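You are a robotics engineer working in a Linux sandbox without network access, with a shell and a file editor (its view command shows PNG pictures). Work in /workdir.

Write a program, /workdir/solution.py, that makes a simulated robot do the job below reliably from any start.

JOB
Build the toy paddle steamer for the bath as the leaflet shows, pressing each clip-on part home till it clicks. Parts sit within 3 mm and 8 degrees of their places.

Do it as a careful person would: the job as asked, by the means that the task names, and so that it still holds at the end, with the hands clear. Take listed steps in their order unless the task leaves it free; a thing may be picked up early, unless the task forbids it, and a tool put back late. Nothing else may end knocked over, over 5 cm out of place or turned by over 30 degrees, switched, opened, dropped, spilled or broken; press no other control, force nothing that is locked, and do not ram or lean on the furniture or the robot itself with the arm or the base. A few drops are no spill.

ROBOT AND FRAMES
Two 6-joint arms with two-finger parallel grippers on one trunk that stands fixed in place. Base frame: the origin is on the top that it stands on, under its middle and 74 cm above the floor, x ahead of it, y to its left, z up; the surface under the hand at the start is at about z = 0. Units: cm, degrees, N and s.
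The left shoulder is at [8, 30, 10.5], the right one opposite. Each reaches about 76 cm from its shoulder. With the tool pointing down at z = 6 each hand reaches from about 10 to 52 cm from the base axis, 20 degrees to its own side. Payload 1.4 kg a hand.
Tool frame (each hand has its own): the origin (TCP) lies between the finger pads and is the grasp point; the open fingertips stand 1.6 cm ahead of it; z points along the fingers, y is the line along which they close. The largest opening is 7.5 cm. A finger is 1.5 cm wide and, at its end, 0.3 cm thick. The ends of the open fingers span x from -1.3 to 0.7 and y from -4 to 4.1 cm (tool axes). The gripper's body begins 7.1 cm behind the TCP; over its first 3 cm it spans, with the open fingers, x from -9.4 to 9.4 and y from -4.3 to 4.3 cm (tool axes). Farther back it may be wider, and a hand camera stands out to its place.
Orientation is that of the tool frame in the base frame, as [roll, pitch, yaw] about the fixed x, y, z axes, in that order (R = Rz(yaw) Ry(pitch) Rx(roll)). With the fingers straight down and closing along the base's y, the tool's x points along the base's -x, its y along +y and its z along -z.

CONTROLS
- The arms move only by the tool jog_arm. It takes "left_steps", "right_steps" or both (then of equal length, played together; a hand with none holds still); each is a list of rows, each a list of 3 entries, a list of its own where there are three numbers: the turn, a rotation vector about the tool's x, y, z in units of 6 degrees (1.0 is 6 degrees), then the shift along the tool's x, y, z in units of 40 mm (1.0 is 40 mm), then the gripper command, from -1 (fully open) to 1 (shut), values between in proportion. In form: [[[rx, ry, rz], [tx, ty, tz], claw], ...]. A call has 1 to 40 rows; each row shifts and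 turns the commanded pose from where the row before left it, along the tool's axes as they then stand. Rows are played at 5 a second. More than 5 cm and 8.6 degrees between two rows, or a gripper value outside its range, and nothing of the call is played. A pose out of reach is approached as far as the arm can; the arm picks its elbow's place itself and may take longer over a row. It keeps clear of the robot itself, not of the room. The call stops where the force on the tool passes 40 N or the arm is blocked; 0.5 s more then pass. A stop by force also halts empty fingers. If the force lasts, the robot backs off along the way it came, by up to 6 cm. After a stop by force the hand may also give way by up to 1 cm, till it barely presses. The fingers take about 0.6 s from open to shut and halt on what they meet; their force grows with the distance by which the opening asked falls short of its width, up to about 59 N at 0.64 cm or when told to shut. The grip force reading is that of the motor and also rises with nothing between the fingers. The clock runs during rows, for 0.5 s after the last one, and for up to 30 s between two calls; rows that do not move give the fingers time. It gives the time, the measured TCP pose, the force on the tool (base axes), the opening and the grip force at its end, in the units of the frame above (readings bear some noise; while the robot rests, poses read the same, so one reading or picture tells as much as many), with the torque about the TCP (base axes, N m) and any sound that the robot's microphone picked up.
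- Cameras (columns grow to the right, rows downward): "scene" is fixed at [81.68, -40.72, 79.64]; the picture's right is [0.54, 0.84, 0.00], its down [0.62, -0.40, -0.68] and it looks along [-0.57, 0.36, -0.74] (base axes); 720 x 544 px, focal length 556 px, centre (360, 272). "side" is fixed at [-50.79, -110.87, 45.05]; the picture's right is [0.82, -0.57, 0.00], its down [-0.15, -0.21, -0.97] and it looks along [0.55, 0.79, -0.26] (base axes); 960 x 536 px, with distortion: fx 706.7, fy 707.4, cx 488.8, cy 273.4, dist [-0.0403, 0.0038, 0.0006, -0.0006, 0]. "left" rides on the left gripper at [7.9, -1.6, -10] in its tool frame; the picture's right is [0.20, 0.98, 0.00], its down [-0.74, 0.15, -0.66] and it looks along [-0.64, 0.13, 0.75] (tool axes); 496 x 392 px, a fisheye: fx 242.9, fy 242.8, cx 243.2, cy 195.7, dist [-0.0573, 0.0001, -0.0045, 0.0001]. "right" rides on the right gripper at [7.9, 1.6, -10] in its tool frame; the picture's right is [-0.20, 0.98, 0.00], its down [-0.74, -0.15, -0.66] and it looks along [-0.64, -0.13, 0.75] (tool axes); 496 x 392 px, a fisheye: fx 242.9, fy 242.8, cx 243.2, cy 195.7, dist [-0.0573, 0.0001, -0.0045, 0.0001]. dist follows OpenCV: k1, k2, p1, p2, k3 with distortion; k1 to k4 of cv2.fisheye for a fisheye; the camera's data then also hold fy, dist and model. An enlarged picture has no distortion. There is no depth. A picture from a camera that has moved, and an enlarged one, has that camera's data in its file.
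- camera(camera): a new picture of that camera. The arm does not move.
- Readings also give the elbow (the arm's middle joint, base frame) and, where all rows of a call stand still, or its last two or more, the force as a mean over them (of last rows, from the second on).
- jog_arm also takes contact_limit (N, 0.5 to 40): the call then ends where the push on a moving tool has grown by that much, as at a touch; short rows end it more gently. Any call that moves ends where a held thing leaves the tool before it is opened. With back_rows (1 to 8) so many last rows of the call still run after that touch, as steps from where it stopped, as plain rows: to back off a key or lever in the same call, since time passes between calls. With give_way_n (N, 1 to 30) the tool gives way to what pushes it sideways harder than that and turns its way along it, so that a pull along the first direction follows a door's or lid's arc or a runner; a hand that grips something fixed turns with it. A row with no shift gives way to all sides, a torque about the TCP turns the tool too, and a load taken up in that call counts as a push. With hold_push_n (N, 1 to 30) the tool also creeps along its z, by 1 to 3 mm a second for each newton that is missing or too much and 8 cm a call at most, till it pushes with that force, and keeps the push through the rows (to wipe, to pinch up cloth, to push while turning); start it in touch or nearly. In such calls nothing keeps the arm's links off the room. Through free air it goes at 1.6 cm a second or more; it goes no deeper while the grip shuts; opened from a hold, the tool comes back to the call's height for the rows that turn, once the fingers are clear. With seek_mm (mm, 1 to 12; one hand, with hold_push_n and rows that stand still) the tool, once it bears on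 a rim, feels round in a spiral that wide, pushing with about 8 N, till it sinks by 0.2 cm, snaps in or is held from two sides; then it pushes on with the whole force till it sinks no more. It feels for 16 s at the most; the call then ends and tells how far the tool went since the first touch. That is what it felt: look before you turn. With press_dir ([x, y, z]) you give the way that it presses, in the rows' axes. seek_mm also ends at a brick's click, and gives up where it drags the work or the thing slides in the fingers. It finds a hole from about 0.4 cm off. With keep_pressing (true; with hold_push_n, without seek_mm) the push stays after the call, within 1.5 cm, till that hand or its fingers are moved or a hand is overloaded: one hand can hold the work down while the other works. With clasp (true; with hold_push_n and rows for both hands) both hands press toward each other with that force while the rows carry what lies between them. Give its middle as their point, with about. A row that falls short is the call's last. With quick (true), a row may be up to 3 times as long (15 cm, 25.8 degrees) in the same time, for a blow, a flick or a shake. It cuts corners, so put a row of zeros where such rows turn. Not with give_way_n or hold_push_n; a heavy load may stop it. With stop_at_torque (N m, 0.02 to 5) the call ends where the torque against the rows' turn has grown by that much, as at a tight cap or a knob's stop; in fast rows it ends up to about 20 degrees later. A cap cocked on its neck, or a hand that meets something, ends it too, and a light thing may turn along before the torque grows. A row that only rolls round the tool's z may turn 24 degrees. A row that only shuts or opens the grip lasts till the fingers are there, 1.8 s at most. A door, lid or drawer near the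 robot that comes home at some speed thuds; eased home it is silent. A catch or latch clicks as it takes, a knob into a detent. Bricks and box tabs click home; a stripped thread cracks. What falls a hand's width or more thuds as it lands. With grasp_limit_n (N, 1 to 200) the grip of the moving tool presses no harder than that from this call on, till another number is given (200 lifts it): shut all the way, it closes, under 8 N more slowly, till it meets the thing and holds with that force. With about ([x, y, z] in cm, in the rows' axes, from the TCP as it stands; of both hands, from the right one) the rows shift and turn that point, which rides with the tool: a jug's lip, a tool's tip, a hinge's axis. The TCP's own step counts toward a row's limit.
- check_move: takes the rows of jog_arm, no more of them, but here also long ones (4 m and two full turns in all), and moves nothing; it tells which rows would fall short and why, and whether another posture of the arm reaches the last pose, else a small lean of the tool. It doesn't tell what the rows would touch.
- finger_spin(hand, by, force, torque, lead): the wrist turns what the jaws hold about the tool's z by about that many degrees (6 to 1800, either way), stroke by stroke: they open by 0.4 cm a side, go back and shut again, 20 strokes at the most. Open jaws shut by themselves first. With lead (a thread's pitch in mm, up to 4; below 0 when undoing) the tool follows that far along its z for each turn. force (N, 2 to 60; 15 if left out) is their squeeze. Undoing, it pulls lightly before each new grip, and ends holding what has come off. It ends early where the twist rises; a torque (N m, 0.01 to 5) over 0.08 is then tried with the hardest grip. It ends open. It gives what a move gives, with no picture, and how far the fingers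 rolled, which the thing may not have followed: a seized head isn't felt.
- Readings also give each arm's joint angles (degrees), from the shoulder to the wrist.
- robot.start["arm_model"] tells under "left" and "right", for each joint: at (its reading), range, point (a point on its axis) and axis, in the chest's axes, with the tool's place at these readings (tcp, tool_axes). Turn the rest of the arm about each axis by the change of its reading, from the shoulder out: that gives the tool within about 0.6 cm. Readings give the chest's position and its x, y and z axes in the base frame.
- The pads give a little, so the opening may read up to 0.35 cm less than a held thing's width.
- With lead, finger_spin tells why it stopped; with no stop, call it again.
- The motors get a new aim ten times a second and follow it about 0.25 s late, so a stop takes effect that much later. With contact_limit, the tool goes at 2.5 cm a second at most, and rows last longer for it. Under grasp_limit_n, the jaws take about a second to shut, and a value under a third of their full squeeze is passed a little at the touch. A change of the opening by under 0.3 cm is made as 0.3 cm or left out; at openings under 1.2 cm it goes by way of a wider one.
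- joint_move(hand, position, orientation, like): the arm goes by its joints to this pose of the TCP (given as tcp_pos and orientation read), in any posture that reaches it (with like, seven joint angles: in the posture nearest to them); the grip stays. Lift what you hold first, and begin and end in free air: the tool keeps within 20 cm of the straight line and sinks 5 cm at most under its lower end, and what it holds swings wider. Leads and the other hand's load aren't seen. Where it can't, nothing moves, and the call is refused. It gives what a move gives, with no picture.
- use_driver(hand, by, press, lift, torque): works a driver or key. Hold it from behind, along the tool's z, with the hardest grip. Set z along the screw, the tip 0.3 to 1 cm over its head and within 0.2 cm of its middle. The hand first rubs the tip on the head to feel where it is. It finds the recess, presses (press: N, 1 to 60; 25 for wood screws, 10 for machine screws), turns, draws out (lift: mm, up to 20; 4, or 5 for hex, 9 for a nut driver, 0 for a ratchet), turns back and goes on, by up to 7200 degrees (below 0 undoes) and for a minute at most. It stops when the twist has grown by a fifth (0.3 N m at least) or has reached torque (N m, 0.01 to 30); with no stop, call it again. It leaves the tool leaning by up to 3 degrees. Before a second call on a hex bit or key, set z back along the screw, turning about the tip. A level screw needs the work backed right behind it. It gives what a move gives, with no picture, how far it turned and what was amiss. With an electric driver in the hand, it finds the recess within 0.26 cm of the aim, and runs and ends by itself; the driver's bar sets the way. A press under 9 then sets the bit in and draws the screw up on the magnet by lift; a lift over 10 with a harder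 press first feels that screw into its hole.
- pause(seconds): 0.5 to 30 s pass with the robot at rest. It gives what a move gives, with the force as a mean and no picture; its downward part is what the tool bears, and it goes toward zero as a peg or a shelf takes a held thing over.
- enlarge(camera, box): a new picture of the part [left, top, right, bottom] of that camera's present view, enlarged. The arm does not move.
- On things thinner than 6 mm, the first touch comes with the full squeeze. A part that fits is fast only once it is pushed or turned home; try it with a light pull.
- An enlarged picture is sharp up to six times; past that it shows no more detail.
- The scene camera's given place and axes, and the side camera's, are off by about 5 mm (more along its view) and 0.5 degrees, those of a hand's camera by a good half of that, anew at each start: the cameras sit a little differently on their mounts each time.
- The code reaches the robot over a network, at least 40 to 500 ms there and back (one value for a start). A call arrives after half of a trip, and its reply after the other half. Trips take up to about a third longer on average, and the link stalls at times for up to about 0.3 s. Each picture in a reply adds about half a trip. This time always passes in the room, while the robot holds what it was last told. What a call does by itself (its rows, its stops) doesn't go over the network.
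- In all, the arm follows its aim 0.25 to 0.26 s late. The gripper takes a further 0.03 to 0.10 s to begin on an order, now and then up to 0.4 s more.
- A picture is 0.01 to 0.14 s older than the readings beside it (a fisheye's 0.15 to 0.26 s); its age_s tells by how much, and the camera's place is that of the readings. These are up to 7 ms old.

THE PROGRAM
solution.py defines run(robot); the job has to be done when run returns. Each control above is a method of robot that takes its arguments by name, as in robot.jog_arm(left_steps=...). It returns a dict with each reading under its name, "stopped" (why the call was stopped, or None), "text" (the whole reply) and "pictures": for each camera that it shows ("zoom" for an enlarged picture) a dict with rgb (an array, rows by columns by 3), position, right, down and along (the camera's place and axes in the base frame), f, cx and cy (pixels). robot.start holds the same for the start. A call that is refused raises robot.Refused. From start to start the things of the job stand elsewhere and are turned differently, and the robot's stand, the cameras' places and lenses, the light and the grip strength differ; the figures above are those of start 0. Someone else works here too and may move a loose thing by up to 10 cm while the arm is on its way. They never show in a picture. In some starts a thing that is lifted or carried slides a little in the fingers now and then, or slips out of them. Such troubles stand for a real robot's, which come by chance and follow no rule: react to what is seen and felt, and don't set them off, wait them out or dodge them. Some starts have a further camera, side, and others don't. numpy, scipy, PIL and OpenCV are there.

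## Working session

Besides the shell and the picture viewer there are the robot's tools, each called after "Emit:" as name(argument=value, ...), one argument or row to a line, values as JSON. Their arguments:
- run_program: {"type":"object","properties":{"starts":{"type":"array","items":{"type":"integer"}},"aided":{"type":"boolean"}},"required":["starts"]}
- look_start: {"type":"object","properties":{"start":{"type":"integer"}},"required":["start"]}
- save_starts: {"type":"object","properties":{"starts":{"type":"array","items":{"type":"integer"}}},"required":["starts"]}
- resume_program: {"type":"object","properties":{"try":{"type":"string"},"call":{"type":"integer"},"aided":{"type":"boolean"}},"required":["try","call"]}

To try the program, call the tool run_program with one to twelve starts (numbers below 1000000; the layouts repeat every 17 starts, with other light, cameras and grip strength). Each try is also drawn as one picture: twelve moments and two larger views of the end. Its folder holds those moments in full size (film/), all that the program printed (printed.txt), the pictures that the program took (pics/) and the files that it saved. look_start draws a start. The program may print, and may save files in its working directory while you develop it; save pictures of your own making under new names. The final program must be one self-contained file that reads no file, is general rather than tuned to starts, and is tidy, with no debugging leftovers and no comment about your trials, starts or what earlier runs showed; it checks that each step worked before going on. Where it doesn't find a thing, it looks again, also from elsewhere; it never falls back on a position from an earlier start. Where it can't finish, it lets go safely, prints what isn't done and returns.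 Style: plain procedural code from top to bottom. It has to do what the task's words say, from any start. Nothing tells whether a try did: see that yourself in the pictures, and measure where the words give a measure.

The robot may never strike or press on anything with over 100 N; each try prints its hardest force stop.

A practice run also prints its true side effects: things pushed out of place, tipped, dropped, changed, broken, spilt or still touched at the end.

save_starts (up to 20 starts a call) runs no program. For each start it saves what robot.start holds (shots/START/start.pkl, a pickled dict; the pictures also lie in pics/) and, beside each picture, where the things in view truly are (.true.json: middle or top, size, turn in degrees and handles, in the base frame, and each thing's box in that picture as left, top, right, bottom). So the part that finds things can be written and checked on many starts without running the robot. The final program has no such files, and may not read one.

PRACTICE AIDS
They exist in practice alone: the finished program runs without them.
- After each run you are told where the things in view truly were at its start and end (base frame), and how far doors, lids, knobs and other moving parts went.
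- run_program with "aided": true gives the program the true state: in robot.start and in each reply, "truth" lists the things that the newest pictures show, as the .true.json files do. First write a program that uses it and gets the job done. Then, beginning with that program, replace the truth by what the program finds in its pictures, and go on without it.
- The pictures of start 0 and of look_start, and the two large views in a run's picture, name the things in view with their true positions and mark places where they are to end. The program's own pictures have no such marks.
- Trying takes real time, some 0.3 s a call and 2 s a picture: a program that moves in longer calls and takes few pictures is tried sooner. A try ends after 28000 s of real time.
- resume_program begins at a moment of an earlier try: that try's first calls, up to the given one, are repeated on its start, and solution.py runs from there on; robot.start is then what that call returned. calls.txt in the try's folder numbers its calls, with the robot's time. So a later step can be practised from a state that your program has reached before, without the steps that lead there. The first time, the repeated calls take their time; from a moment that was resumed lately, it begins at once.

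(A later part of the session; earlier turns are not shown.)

View /workdir/v/a.jpg

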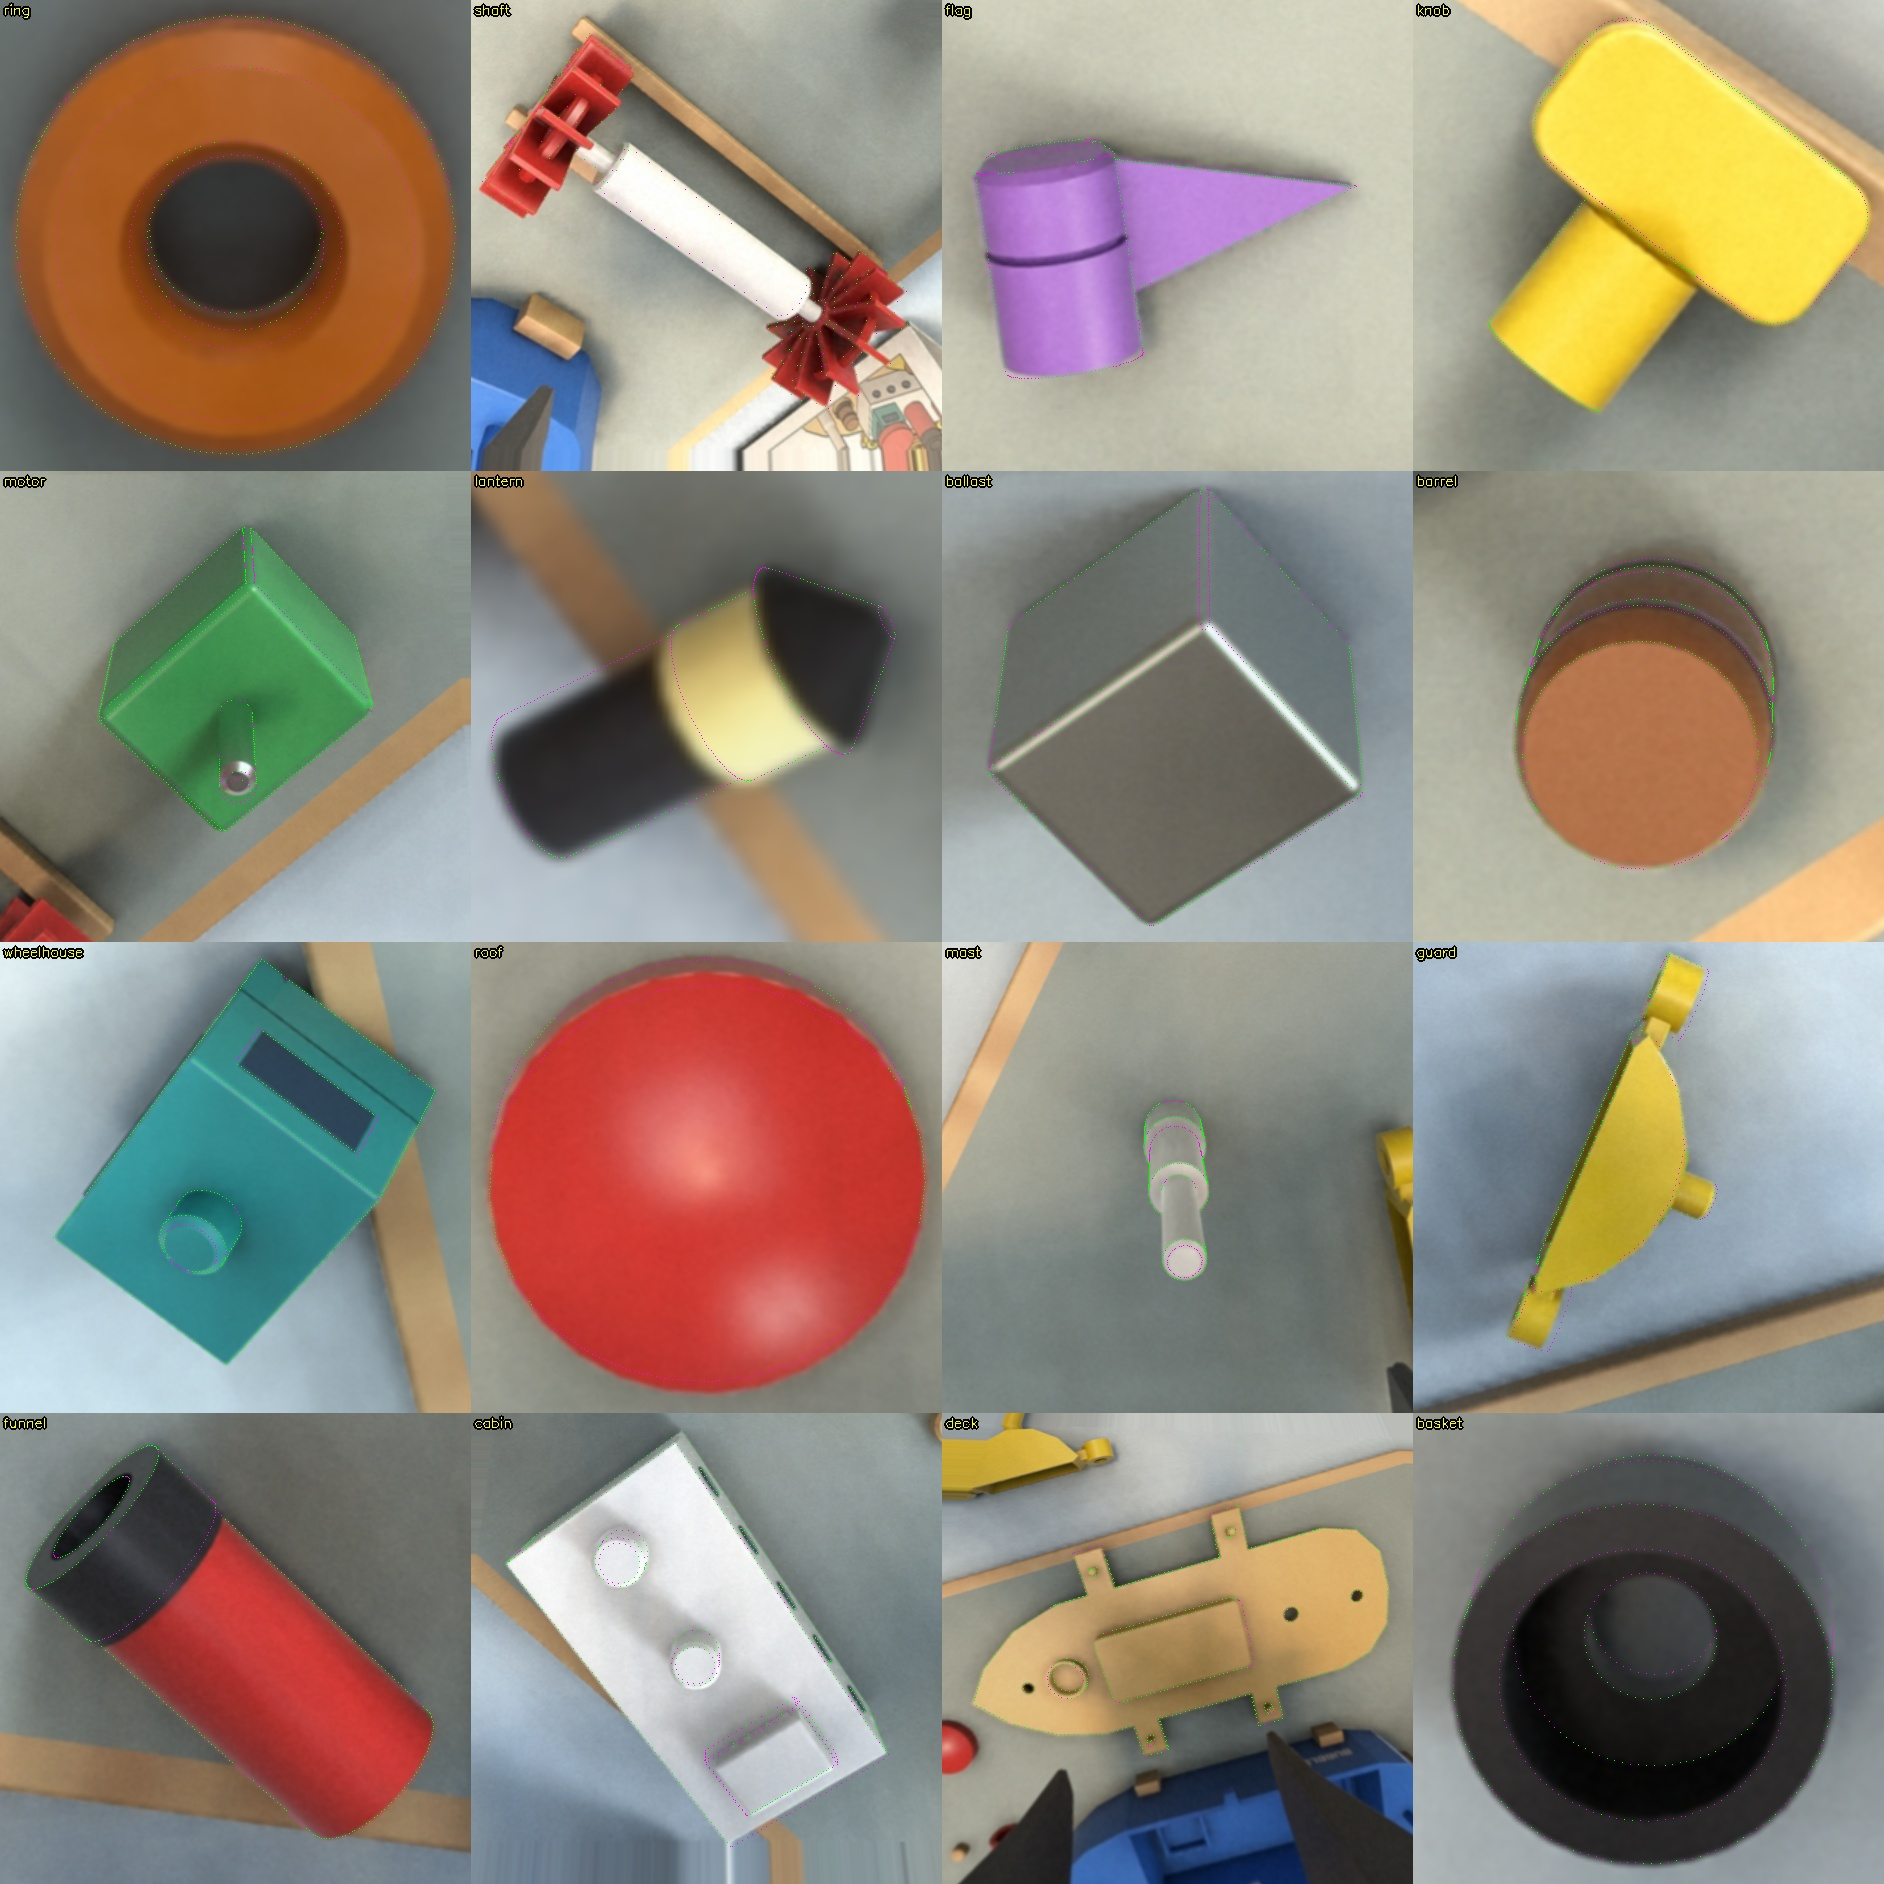

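```bash
cd /workdir; ls; wc -l p/*.py src/*.py *.py
```

```text
dev.py
p
pics
runs
shapefit.py
shots
solution.py
src
start0
t1.py
t2.py
v
   93 p/00_head.py
  107 p/10_mesh.py
  164 p/20_shapes.py
    9 p/25_parts.py
  202 p/30_fit.py
  200 p/35_search.py
   51 src/kin.py
   21 src/kin0.py
   42 src/util.py
   18 dev.py
   56 shapefit.py
   54 solution.py
   11 t1.py
   27 t2.py
 1055 total
```

```bash
cd /workdir; cat p/00_head.py p/10_mesh.py p/20_shapes.py p/25_parts.py
```

```text
"""Builds the toy paddle steamer with two arms, guided by models of its parts that are fitted to camera pictures.

Lengths are in cm and angles in degrees. A pose is a 4x4 matrix. The boat's frame has x toward the bow and z up.
"""
import os

for _name in ("OPENBLAS_NUM_THREADS", "OMP_NUM_THREADS"):
    os.environ.setdefault(_name, "1")

import cv2
import numpy as np
from scipy.spatial import ConvexHull, cKDTree
from scipy.spatial.transform import Rotation

cv2.setNumThreads(1)


# ---------------------------------------------------------------- poses

def rx(a):
    c, s = np.cos(np.radians(a)), np.sin(np.radians(a))
    return np.array([[1, 0, 0], [0, c, -s], [0, s, c]])


def ry(a):
    c, s = np.cos(np.radians(a)), np.sin(np.radians(a))
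    return np.array([[c, 0, s], [0, 1, 0], [-s, 0, c]])


def rz(a):
    c, s = np.cos(np.radians(a)), np.sin(np.radians(a))
    return np.array([[c, -s, 0], [s, c, 0], [0, 0, 1]])


def pose(R=None, p=(0, 0, 0)):
    T = np.eye(4)
    if R is not None:
        T[:3, :3] = R
    T[:3, 3] = p
    return T


def shift(x, y, z):
    return pose(None, (x, y, z))


def inv(T):
    return pose(T[:3, :3].T, -T[:3, :3].T @ T[:3, 3])


def apply(T, points):
    return np.asarray(points, float) @ T[:3, :3].T + T[:3, 3]


def rot(vector):
    return Rotation.from_rotvec(vector).as_matrix()


def rotvec(R):
    return Rotation.from_matrix(R).as_rotvec()


def angle(R):
    return np.degrees(np.arccos(np.clip((np.trace(R[:3, :3]) - 1) / 2, -1, 1)))


def norm(v):
    return np.linalg.norm(v, axis=-1)


def unit(v):
    return np.asarray(v, float) / np.maximum(norm(v), 1e-12)[..., None]


def turn_between(a, b):
    """The smallest rotation that takes direction a to direction b."""
    axis = np.cross(a, b)
    if norm(axis) < 1e-9:
        return np.eye(3) if np.dot(a, b) > 0 else rot(np.pi * unit(np.cross(a, [0.6, 0.7, 0.4])))
    return rot(unit(axis) * np.arctan2(norm(axis), np.dot(a, b)))


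def nudge(T, d, pivot):
    """T turned by the rotation vector d[:3] about the point pivot, and shifted by d[3:]."""
    R = rot(d[:3])
    return pose(R, pivot - R @ pivot + d[3:]) @ T


def difference(T, T0, local):
    """The turn and the shift of the body's point local that lead from T0 to T."""
    return np.r_[rotvec(T[:3, :3] @ T0[:3, :3].T), apply(T, local) - apply(T0, local)]


# ---------------------------------------------------------------- meshes

COLOURS = ("none", "blue", "green", "steel", "white", "red", "tan", "black", "cream", "brown", "yellow", "teal",
           "orange", "purple", "glass", "wood", "mat", "hand")


def lathe(profile, colours, n=28):
    """A solid of revolution; the profile (radius, height) runs up its outside."""
    a = np.arange(n) * 2 * np.pi / n
    colours = [colours] * len(profile) if isinstance(colours, str) else colours
    V, rings, F, C = [], [], [], []
    for k, (r, z) in enumerate(profile):
        if k and profile[k] == profile[0]:
            rings.append(rings[0])
        elif r == 0:
            rings.append([len(V)] * n)
            V.append((0, 0, z))
        else:
            rings.append(list(range(len(V), len(V) + n)))
            V.extend(zip(1.004 * r * np.cos(a), 1.004 * r * np.sin(a), [z] * n))
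    for low, high, colour in zip(rings, rings[1:], colours):
        for i in range(n):
            for f in ((low[i - 1], low[i], high[i]), (low[i - 1], high[i], high[i - 1])):
                if len(set(f)) == 3:
                    F.append(f)
                    C.append(COLOURS.index(colour))
    return np.array(V, float), np.array(F), np.array(C)


def convex(points, colour):
    V = np.array(points, float)
    hull = ConvexHull(V)
    F = hull.simplices.copy()
    flipped = (np.cross(V[F[:, 1]] - V[F[:, 0]], V[F[:, 2]] - V[F[:, 0]]) * hull.equations[:, :3]).sum(1) < 0
    F[flipped] = F[flipped, ::-1]
    return V, F, np.full(len(F), COLOURS.index(colour))


def prism(outline, z0, z1, colour):
    return convex([(x, y, z) for z in (z0, z1) for x, y in outline], colour)


def slab(outline, y0, y1, colour):
    return convex([(x, y, z) for y in (y0, y1) for x, z in outline], colour)


def box(x0, x1, y0, y1, z0, z1, colour, bevel=0):
    corners = [(x + i * bevel * u, y + j * bevel * v, z + k * bevel * w)
               for x, i in ((x0, 1), (x1, -1)) for y, j in ((y0, 1), (y1, -1)) for z, k in ((z0, 1), (z1, -1))
               for u, v, w in (((0, 1, 1), (1, 0, 1), (1, 1, 0)) if bevel else ((0, 0, 0),))]
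    return convex(corners, colour)


def pin(x, y, r, z0, z1, colour, chamfer=0.08):
    return put(lathe([(0, z0), (r, z0), (r, z1 - chamfer), (r - chamfer, z1), (0, z1)], colour, 20), shift(x, y, 0))


def patch(outline, colour):
    """A flat mark that faces up; its outline runs counter-clockwise."""
    n = len(outline)
    return (np.array([(x, y, 0.003) for x, y in outline]), np.array([(0, i, i + 1) for i in range(1, n - 1)]),
            np.full(n - 2, COLOURS.index(colour)))


def spot(r, colour):
    return patch([(r * np.cos(a), r * np.sin(a)) for a in np.arange(20) * np.pi / 10], colour)


def oblong(w, h, colour):
    return patch([(-w / 2, -h / 2), (w / 2, -h / 2), (w / 2, h / 2), (-w / 2, h / 2)], colour)


def put(solid, T):
    return apply(T, solid[0]), solid[1], solid[2]


def twice(*solids):
    """The solids and their copies turned half round z."""
    return [put(s, pose(rz(a))) for s in solids for a in (0, 180)]


def mirrored(*solids):
    """The solids and their mirror images across y = 0."""
    return list(solids) + [(V * [1, -1, 1], F[:, ::-1], C) for V, F, C in solids]


def mesh(solids):
    """Joins solids and lists their edges, each with the faces on its two sides."""
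    starts = np.cumsum([0] + [len(s[0]) for s in solids])
    V = np.vstack([s[0] for s in solids])
    F = np.vstack([s[1] + k for s, k in zip(solids, starts)])
    C = np.concatenate([s[2] for s in solids])
    cross = np.cross(V[F[:, 1]] - V[F[:, 0]], V[F[:, 2]] - V[F[:, 0]])
    N = unit(cross)
    sides = {}
    for k, (a, b, c) in enumerate(F.tolist()):
        for edge in ((a, b), (b, c), (c, a)):
            sides.setdefault((min(edge), max(edge)), []).append(k)
    E, EF = np.array(list(sides)), np.array([(f[0], f[-1]) for f in sides.values()])
    bend = (N[EF[:, 0]] * N[EF[:, 1]]).sum(1)
    sharp = (bend < 0.94) | (C[EF[:, 0]] != C[EF[:, 1]]) | (EF[:, 0] == EF[:, 1])
    keep = sharp | (bend < 0.9999)
    middle = (V.min(0) + V.max(0)) / 2
    return dict(V=V, F=F, C=C, N=N, area=norm(cross) / 2, E=E[keep], EF=EF[keep], sharp=sharp[keep],
                middle=middle, radius=norm(V - middle).max())


# ---------------------------------------------------------------- the shapes, each with its foot at z = 0

def socket(x, a, b, floor):
    wall, lip, top = P(0.201), P(0.228), floor + P(0.718)
    rim = [(0, floor), (wall, floor), (wall, top), (lip, top), (0, top - P(0.012))]
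    ends = twice(put(slab(rim, -b - wall, b + wall, "blue"), shift(a, 0, 0)))
    sides = twice(put(slab(rim, -a - wall, a + wall, "blue"), pose(rz(90), (0, b, 0))))
    return [put(s, shift(x, 0, 0)) for s in ends + sides]


def hull_shape():
    top, floor, aft, fore, beam, inner = P(3.883), P(0.38), P(-9.5), P(5.865), P(4.233), P(3.828)
    stern = [(-12.7, 0), (P(-12.418), P(2.156)), (P(-11.23), P(3.637)), (aft, P(4.214))]
    bow = [(12.7, 0), (P(11.142), P(1.852)), (P(8.704), P(3.412)), (fore, P(4.199))]
    slot, half, lead, depth, r, high = P(-0.626), P(0.354), P(0.186), P(1.183), P(0.286), P(1.575)
    solids = [prism(end + [(x, -y) for x, y in end[1:]], 0, top, "blue") for end in (stern, bow)]
    solids += [box(aft, fore, -inner, inner, 0, floor, "blue")]
    solids += mirrored(box(slot - half, slot + half, inner, beam, 0, top - depth, "blue"), *[
        slab([(end, 0), (slot + s * half, 0), (slot + s * half, top - 0.35), (slot + s * (half + lead), top),
              (end, top)], inner, beam, "blue") for end, s in ((aft, -1), (fore, 1))])
    solids += [pin(x, 0, r, top, top + high, "blue") for x in (P(-10.847), P(9.2))]
    return solids + socket(P(-6.925), P(1.725), P(1.528), floor) + socket(P(3.297), P(1.431), P(1.423), floor)


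def deck_shape():
    top, beam = P(0.4), P(4.25)
    side = [(P(-12.41), P(2.2)), (P(-11.24), P(3.7)), (P(-9.44), beam), (P(5.94), beam), (P(8.7), P(3.45)),
            (P(11.14), P(1.9))]
    solids = [prism([(-12.7, 0), (12.7, 0)] + side + [(x, -y) for x, y in side], 0, top, "tan")]
    half, reach, out, r, high = P(0.8), P(6.6), P(5.4), P(0.23), P(0.7)
    for x in (P(-4.44), P(3.2)):
        solids += mirrored(box(x - half, x + half, beam - 0.1, reach, 0, top, "tan"),
                           pin(x, out, r, top, top + high, "tan", 0.06))
    x0, x1, w = P(-4.04), P(4.33), P(1.95)
    block = [(x + i * u, j * (w - v)) for x, i in ((x0, 1), (x1, -1)) for j in (1, -1)
             for u, v in ((0, 0.3), (0.03, 0.17), (0.1, 0.08), (0.18, 0.03), (0.3, 0))]
    outer, inner, rim = P(1.15), P(0.95), top + P(0.55)
    solids += [prism(block, top, top + P(1.18), "tan"),
               put(lathe([(outer, top), (outer, rim), (inner, rim), (inner, top)], "tan"), shift(P(6.64), 0, 0))]
    hole = P(0.34)
    return solids + [put(spot(size, "none"), shift(x, 0, top))
                     for x, size in ((P(-10.85), hole), (P(-6.93), P(0.43)), (P(9.17), hole))]


def motor_shape():
    a, b, top = P(1.6), P(1.4), P(3.0)
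    return [box(-a, a, -b, b, 0, top, "green", P(0.09)), pin(0, 0, P(0.25), top, P(5.4), "steel")]


def ballast_shape():
    a = P(1.3)
    return [box(-a, a, -a, a, 0, P(2.4), "steel", P(0.06))]


def shaft_shape():
    r, half, axle, inside, outside = P(0.75), P(3.6), P(0.3), P(4.7), P(6.2)
    disc, thick, blade, tip, hub = P(1.9), P(0.2), P(0.08), P(2.6), P(0.4)
    mid = (inside + outside) / 2
    along = [lathe([(axle, -inside), (axle, -half), (r - 0.08, -half), (r, 0.08 - half), (r, half - 0.08),
                    (r - 0.08, half), (axle, half), (axle, inside)], "white")]
    wheel = [put(lathe([(0, inside), (hub, inside), (hub, mid - thick), (disc, mid - thick), (disc, mid + thick),
                        (hub, mid + thick), (hub, outside), (0, outside)], "red", 24), pose(rx(-90)))]
    wheel += [put(box(-tip, tip, inside, outside, -blade, blade, "red"), pose(ry(a))) for a in range(0, 180, 30)]
    return [put(along[0], pose(rx(-90)))] + mirrored(*wheel)


def mast_shape():
    foot, pole, tip, step, top = P(0.75), P(0.6), P(0.35), P(5.6), P(9.2)
    return [lathe([(0, 1.5), (0.3, 1.5), (0.3, 0), (foot, 0), (foot, P(2.0)), (pole, P(2.4)), (pole, step),
                   (tip, step), (tip, top - 0.08), (tip - 0.08, top), (0, top)], "white")]


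def lantern_shape():
    r, lamp, cap, low, high, top = P(0.7), P(0.75), P(0.88), P(1.9), P(2.8), P(3.6)
    return [lathe([(0, 1.4), (0.32, 1.4), (0.32, 0), (r, 0), (r, low), (lamp, low), (lamp, high), (cap, high),
                   (P(0.15), top), (0, top)], ["black"] * 4 + ["cream"] * 2 + ["black"] * 3)]


def barrel_shape():
    r, end, top, low, wide, taper = P(0.85), P(0.76), P(2.6), P(0.65), P(0.2), P(0.3)
    return [lathe([(0, 0), (end, 0), (r - 0.02, taper), (r, low), (r, low + wide), (r, top - low - wide),
                   (r, top - low), (r - 0.02, top - taper), (end, top), (0, top)],
                  ["brown"] * 3 + ["black", "brown", "black"] + ["brown"] * 3)]


def knob_shape():
    r, neck, top, half, thick, corner, hole = P(0.6), P(1.4), P(2.8), P(1.4), P(0.3), P(0.4), P(0.32)
    blade = [(i * (half - corner + corner * np.cos(a)), z + j * corner * (np.sin(a) - 1))
             for i in (1, -1) for z, j in ((neck, -1), (top, 1)) for a in np.radians(np.arange(0, 91, 18))]
    return [lathe([(0, 1.2), (hole, 1.2), (hole, 0), (r, 0), (r, neck), (0, neck)], "yellow"),
            slab(blade, -thick, thick, "yellow")]


def cabin_shape():
    a, b, top, r, high, w = P(4.65), P(2.4), P(3.1), P(0.55), P(0.9), P(1.35)
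    pitch, level, port = P(1.7), P(2.0), spot(P(0.38), "glass")
    return ([box(-a, a, -b, b, 0, top, "white"), box(P(1.9), P(3.8), -w, w, top, top + P(0.6), "white", 0.04),
             put(oblong(2 * a - 0.8, 2 * b - 0.8, "none"), pose(rx(180)))]
            + [pin(x, 0, r, top, top + high, "white", 0.1) for x in (P(-3.3), P(-0.4))]
            + twice(*[put(port, pose(rx(90), (k * pitch, -b - 0.03, level))) for k in range(-2, 3)]))


def guard_shape():
    half, w, eye, r, hole, thick = P(3.0), P(1.15), P(3.83), P(0.8), P(0.3), P(0.9)
    arch = [(half, 0), (P(2.9), P(0.4)), (P(2.0), P(1.3)), (P(1.05), P(1.8)), (0, P(1.97))]
    seat, plate = P(0.9), P(2.05)
    return [slab(arch + [(-x, z) for x, z in arch[:-1]], -w, w, "yellow"),
            put(oblong(2 * half - 0.3, 2 * w - 0.3, "none"), pose(rx(180))),
            lathe([(seat, 1.6), (seat, plate), (0, plate)], "yellow"), pin(0, 0, P(0.45), plate, P(3.0), "yellow")
            ] + twice(put(lathe([(hole, 0), (r, 0), (r, thick), (hole, thick), (hole, 0)], "yellow"), shift(eye, 0, 0)),
                      box(half - 0.3, eye - 0.5, -0.5, 0.5, 0, P(0.6), "yellow"))


def wheelhouse_shape():
    a, b, top, level, high = P(1.3), P(1.7), P(2.4), P(1.6), P(0.8)
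    return ([box(-a, a, -b, b, 0, top, "teal"), pin(0, 0, P(0.4), top, P(3.0), "teal"),
             put(oblong(2 * a - 0.6, 2 * b - 0.6, "none"), pose(rx(180)))]
            + twice(put(oblong(P(1.7), high, "glass"), pose(rx(90), (0, -b - 0.01, level))),
                    put(oblong(P(2.5), high, "glass"), pose(rz(90) @ rx(90), (a + 0.01, 0, level)))))


def funnel_shape():
    r, band, hole, low, top = P(1.0), P(1.05), P(0.6), P(3.7), P(4.6)
    return [lathe([(hole, 0), (r, 0), (r, low), (band, low), (band, top), (hole, top), (hole, low), (hole, 0)],
                  ["red"] * 2 + ["black"] * 4 + ["red"])]


def ring_shape():
    outer, inner, top, wide, high = P(1.3), P(0.52), P(0.8), P(0.25), P(0.25)
    lead = P(0.1)
    return [lathe([(inner + lead, 0), (outer - wide, 0), (outer, high), (outer, top - high), (outer - wide, top),
                   (inner + lead, top), (inner, top - lead), (inner, lead), (inner + lead, 0)], "orange")]


def roof_shape():
    r, boss, low, eave, top = P(1.8), P(0.8), P(0.4), P(1.0), P(1.5)
    return [lathe([(0, 0.7), (0.45, 0.7), (0.45, 0), (boss, 0), (boss, low), (r, low), (r, eave),
                   (0.6 * r, P(1.32)), (0.25 * r, top - 0.03), (0, top)], "red", 32)]


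def basket_shape():
    r, foot, inner, step, top, hole = P(1.15), P(1.05), P(0.87), P(0.5), P(1.5), P(0.42)
    return [lathe([(hole, 0), (foot, 0), (foot, step), (r, step), (r, top), (inner, top), (inner, step), (hole, step),
                   (hole, 0)], "black")]


def flag_shape():
    r, top, hole = P(0.7), P(2.2), P(0.4)
    return [lathe([(0, 1.2), (hole, 1.2), (hole, 0), (r, 0), (r, top - P(0.15)), (r - P(0.15), top), (0, top)],
                  "purple"),
            slab([(0.1 - r, P(0.6)), (0.1 - r, P(2.0)), (P(-3.2), P(1.3))], -0.06, 0.06, "purple")]


def board_shape():
    """The board with its cradle, rails and pegs, in the boat's frame."""
    x0, x1, y0, y1, edge = P(-38.5), P(38.0), P(-20.0), P(9.5), P(0.6)
    solids = [box(x0, x1, y0, y1, -0.9, 0, "wood"),
              put(oblong(x1 - x0 - 2 * edge, y1 - y0 - 2 * edge, "mat"), shift((x0 + x1) / 2, (y0 + y1) / 2, 0))]
    near, far, high, half, end, w = P(4.3), P(5.1), P(1.2), P(0.75), P(12.75), P(1.15)
    solids += mirrored(*[box(x - half, x + half, near, far, 0, high, "wood") for x in (P(-7.0), P(4.5))])
    solids += twice(box(end, end + 0.8, -w, w, 0, high, "wood"))
    return solids


SHAPES = {name: mesh(solids) for name, solids in dict(
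    hull=hull_shape(), deck=deck_shape(), motor=motor_shape(), ballast=ballast_shape(), shaft=shaft_shape(),
    mast=mast_shape(), lantern=lantern_shape(), barrel=barrel_shape(), knob=knob_shape(), cabin=cabin_shape(),
    guard=guard_shape(), wheelhouse=wheelhouse_shape(), funnel=funnel_shape(), ring=ring_shape(), roof=roof_shape(),
    basket=basket_shape(), flag=flag_shape(), board=board_shape()).items()}
ROUND = ("mast", "lantern", "barrel", "funnel", "ring", "roof", "basket")
HERE = np.eye(4)
```

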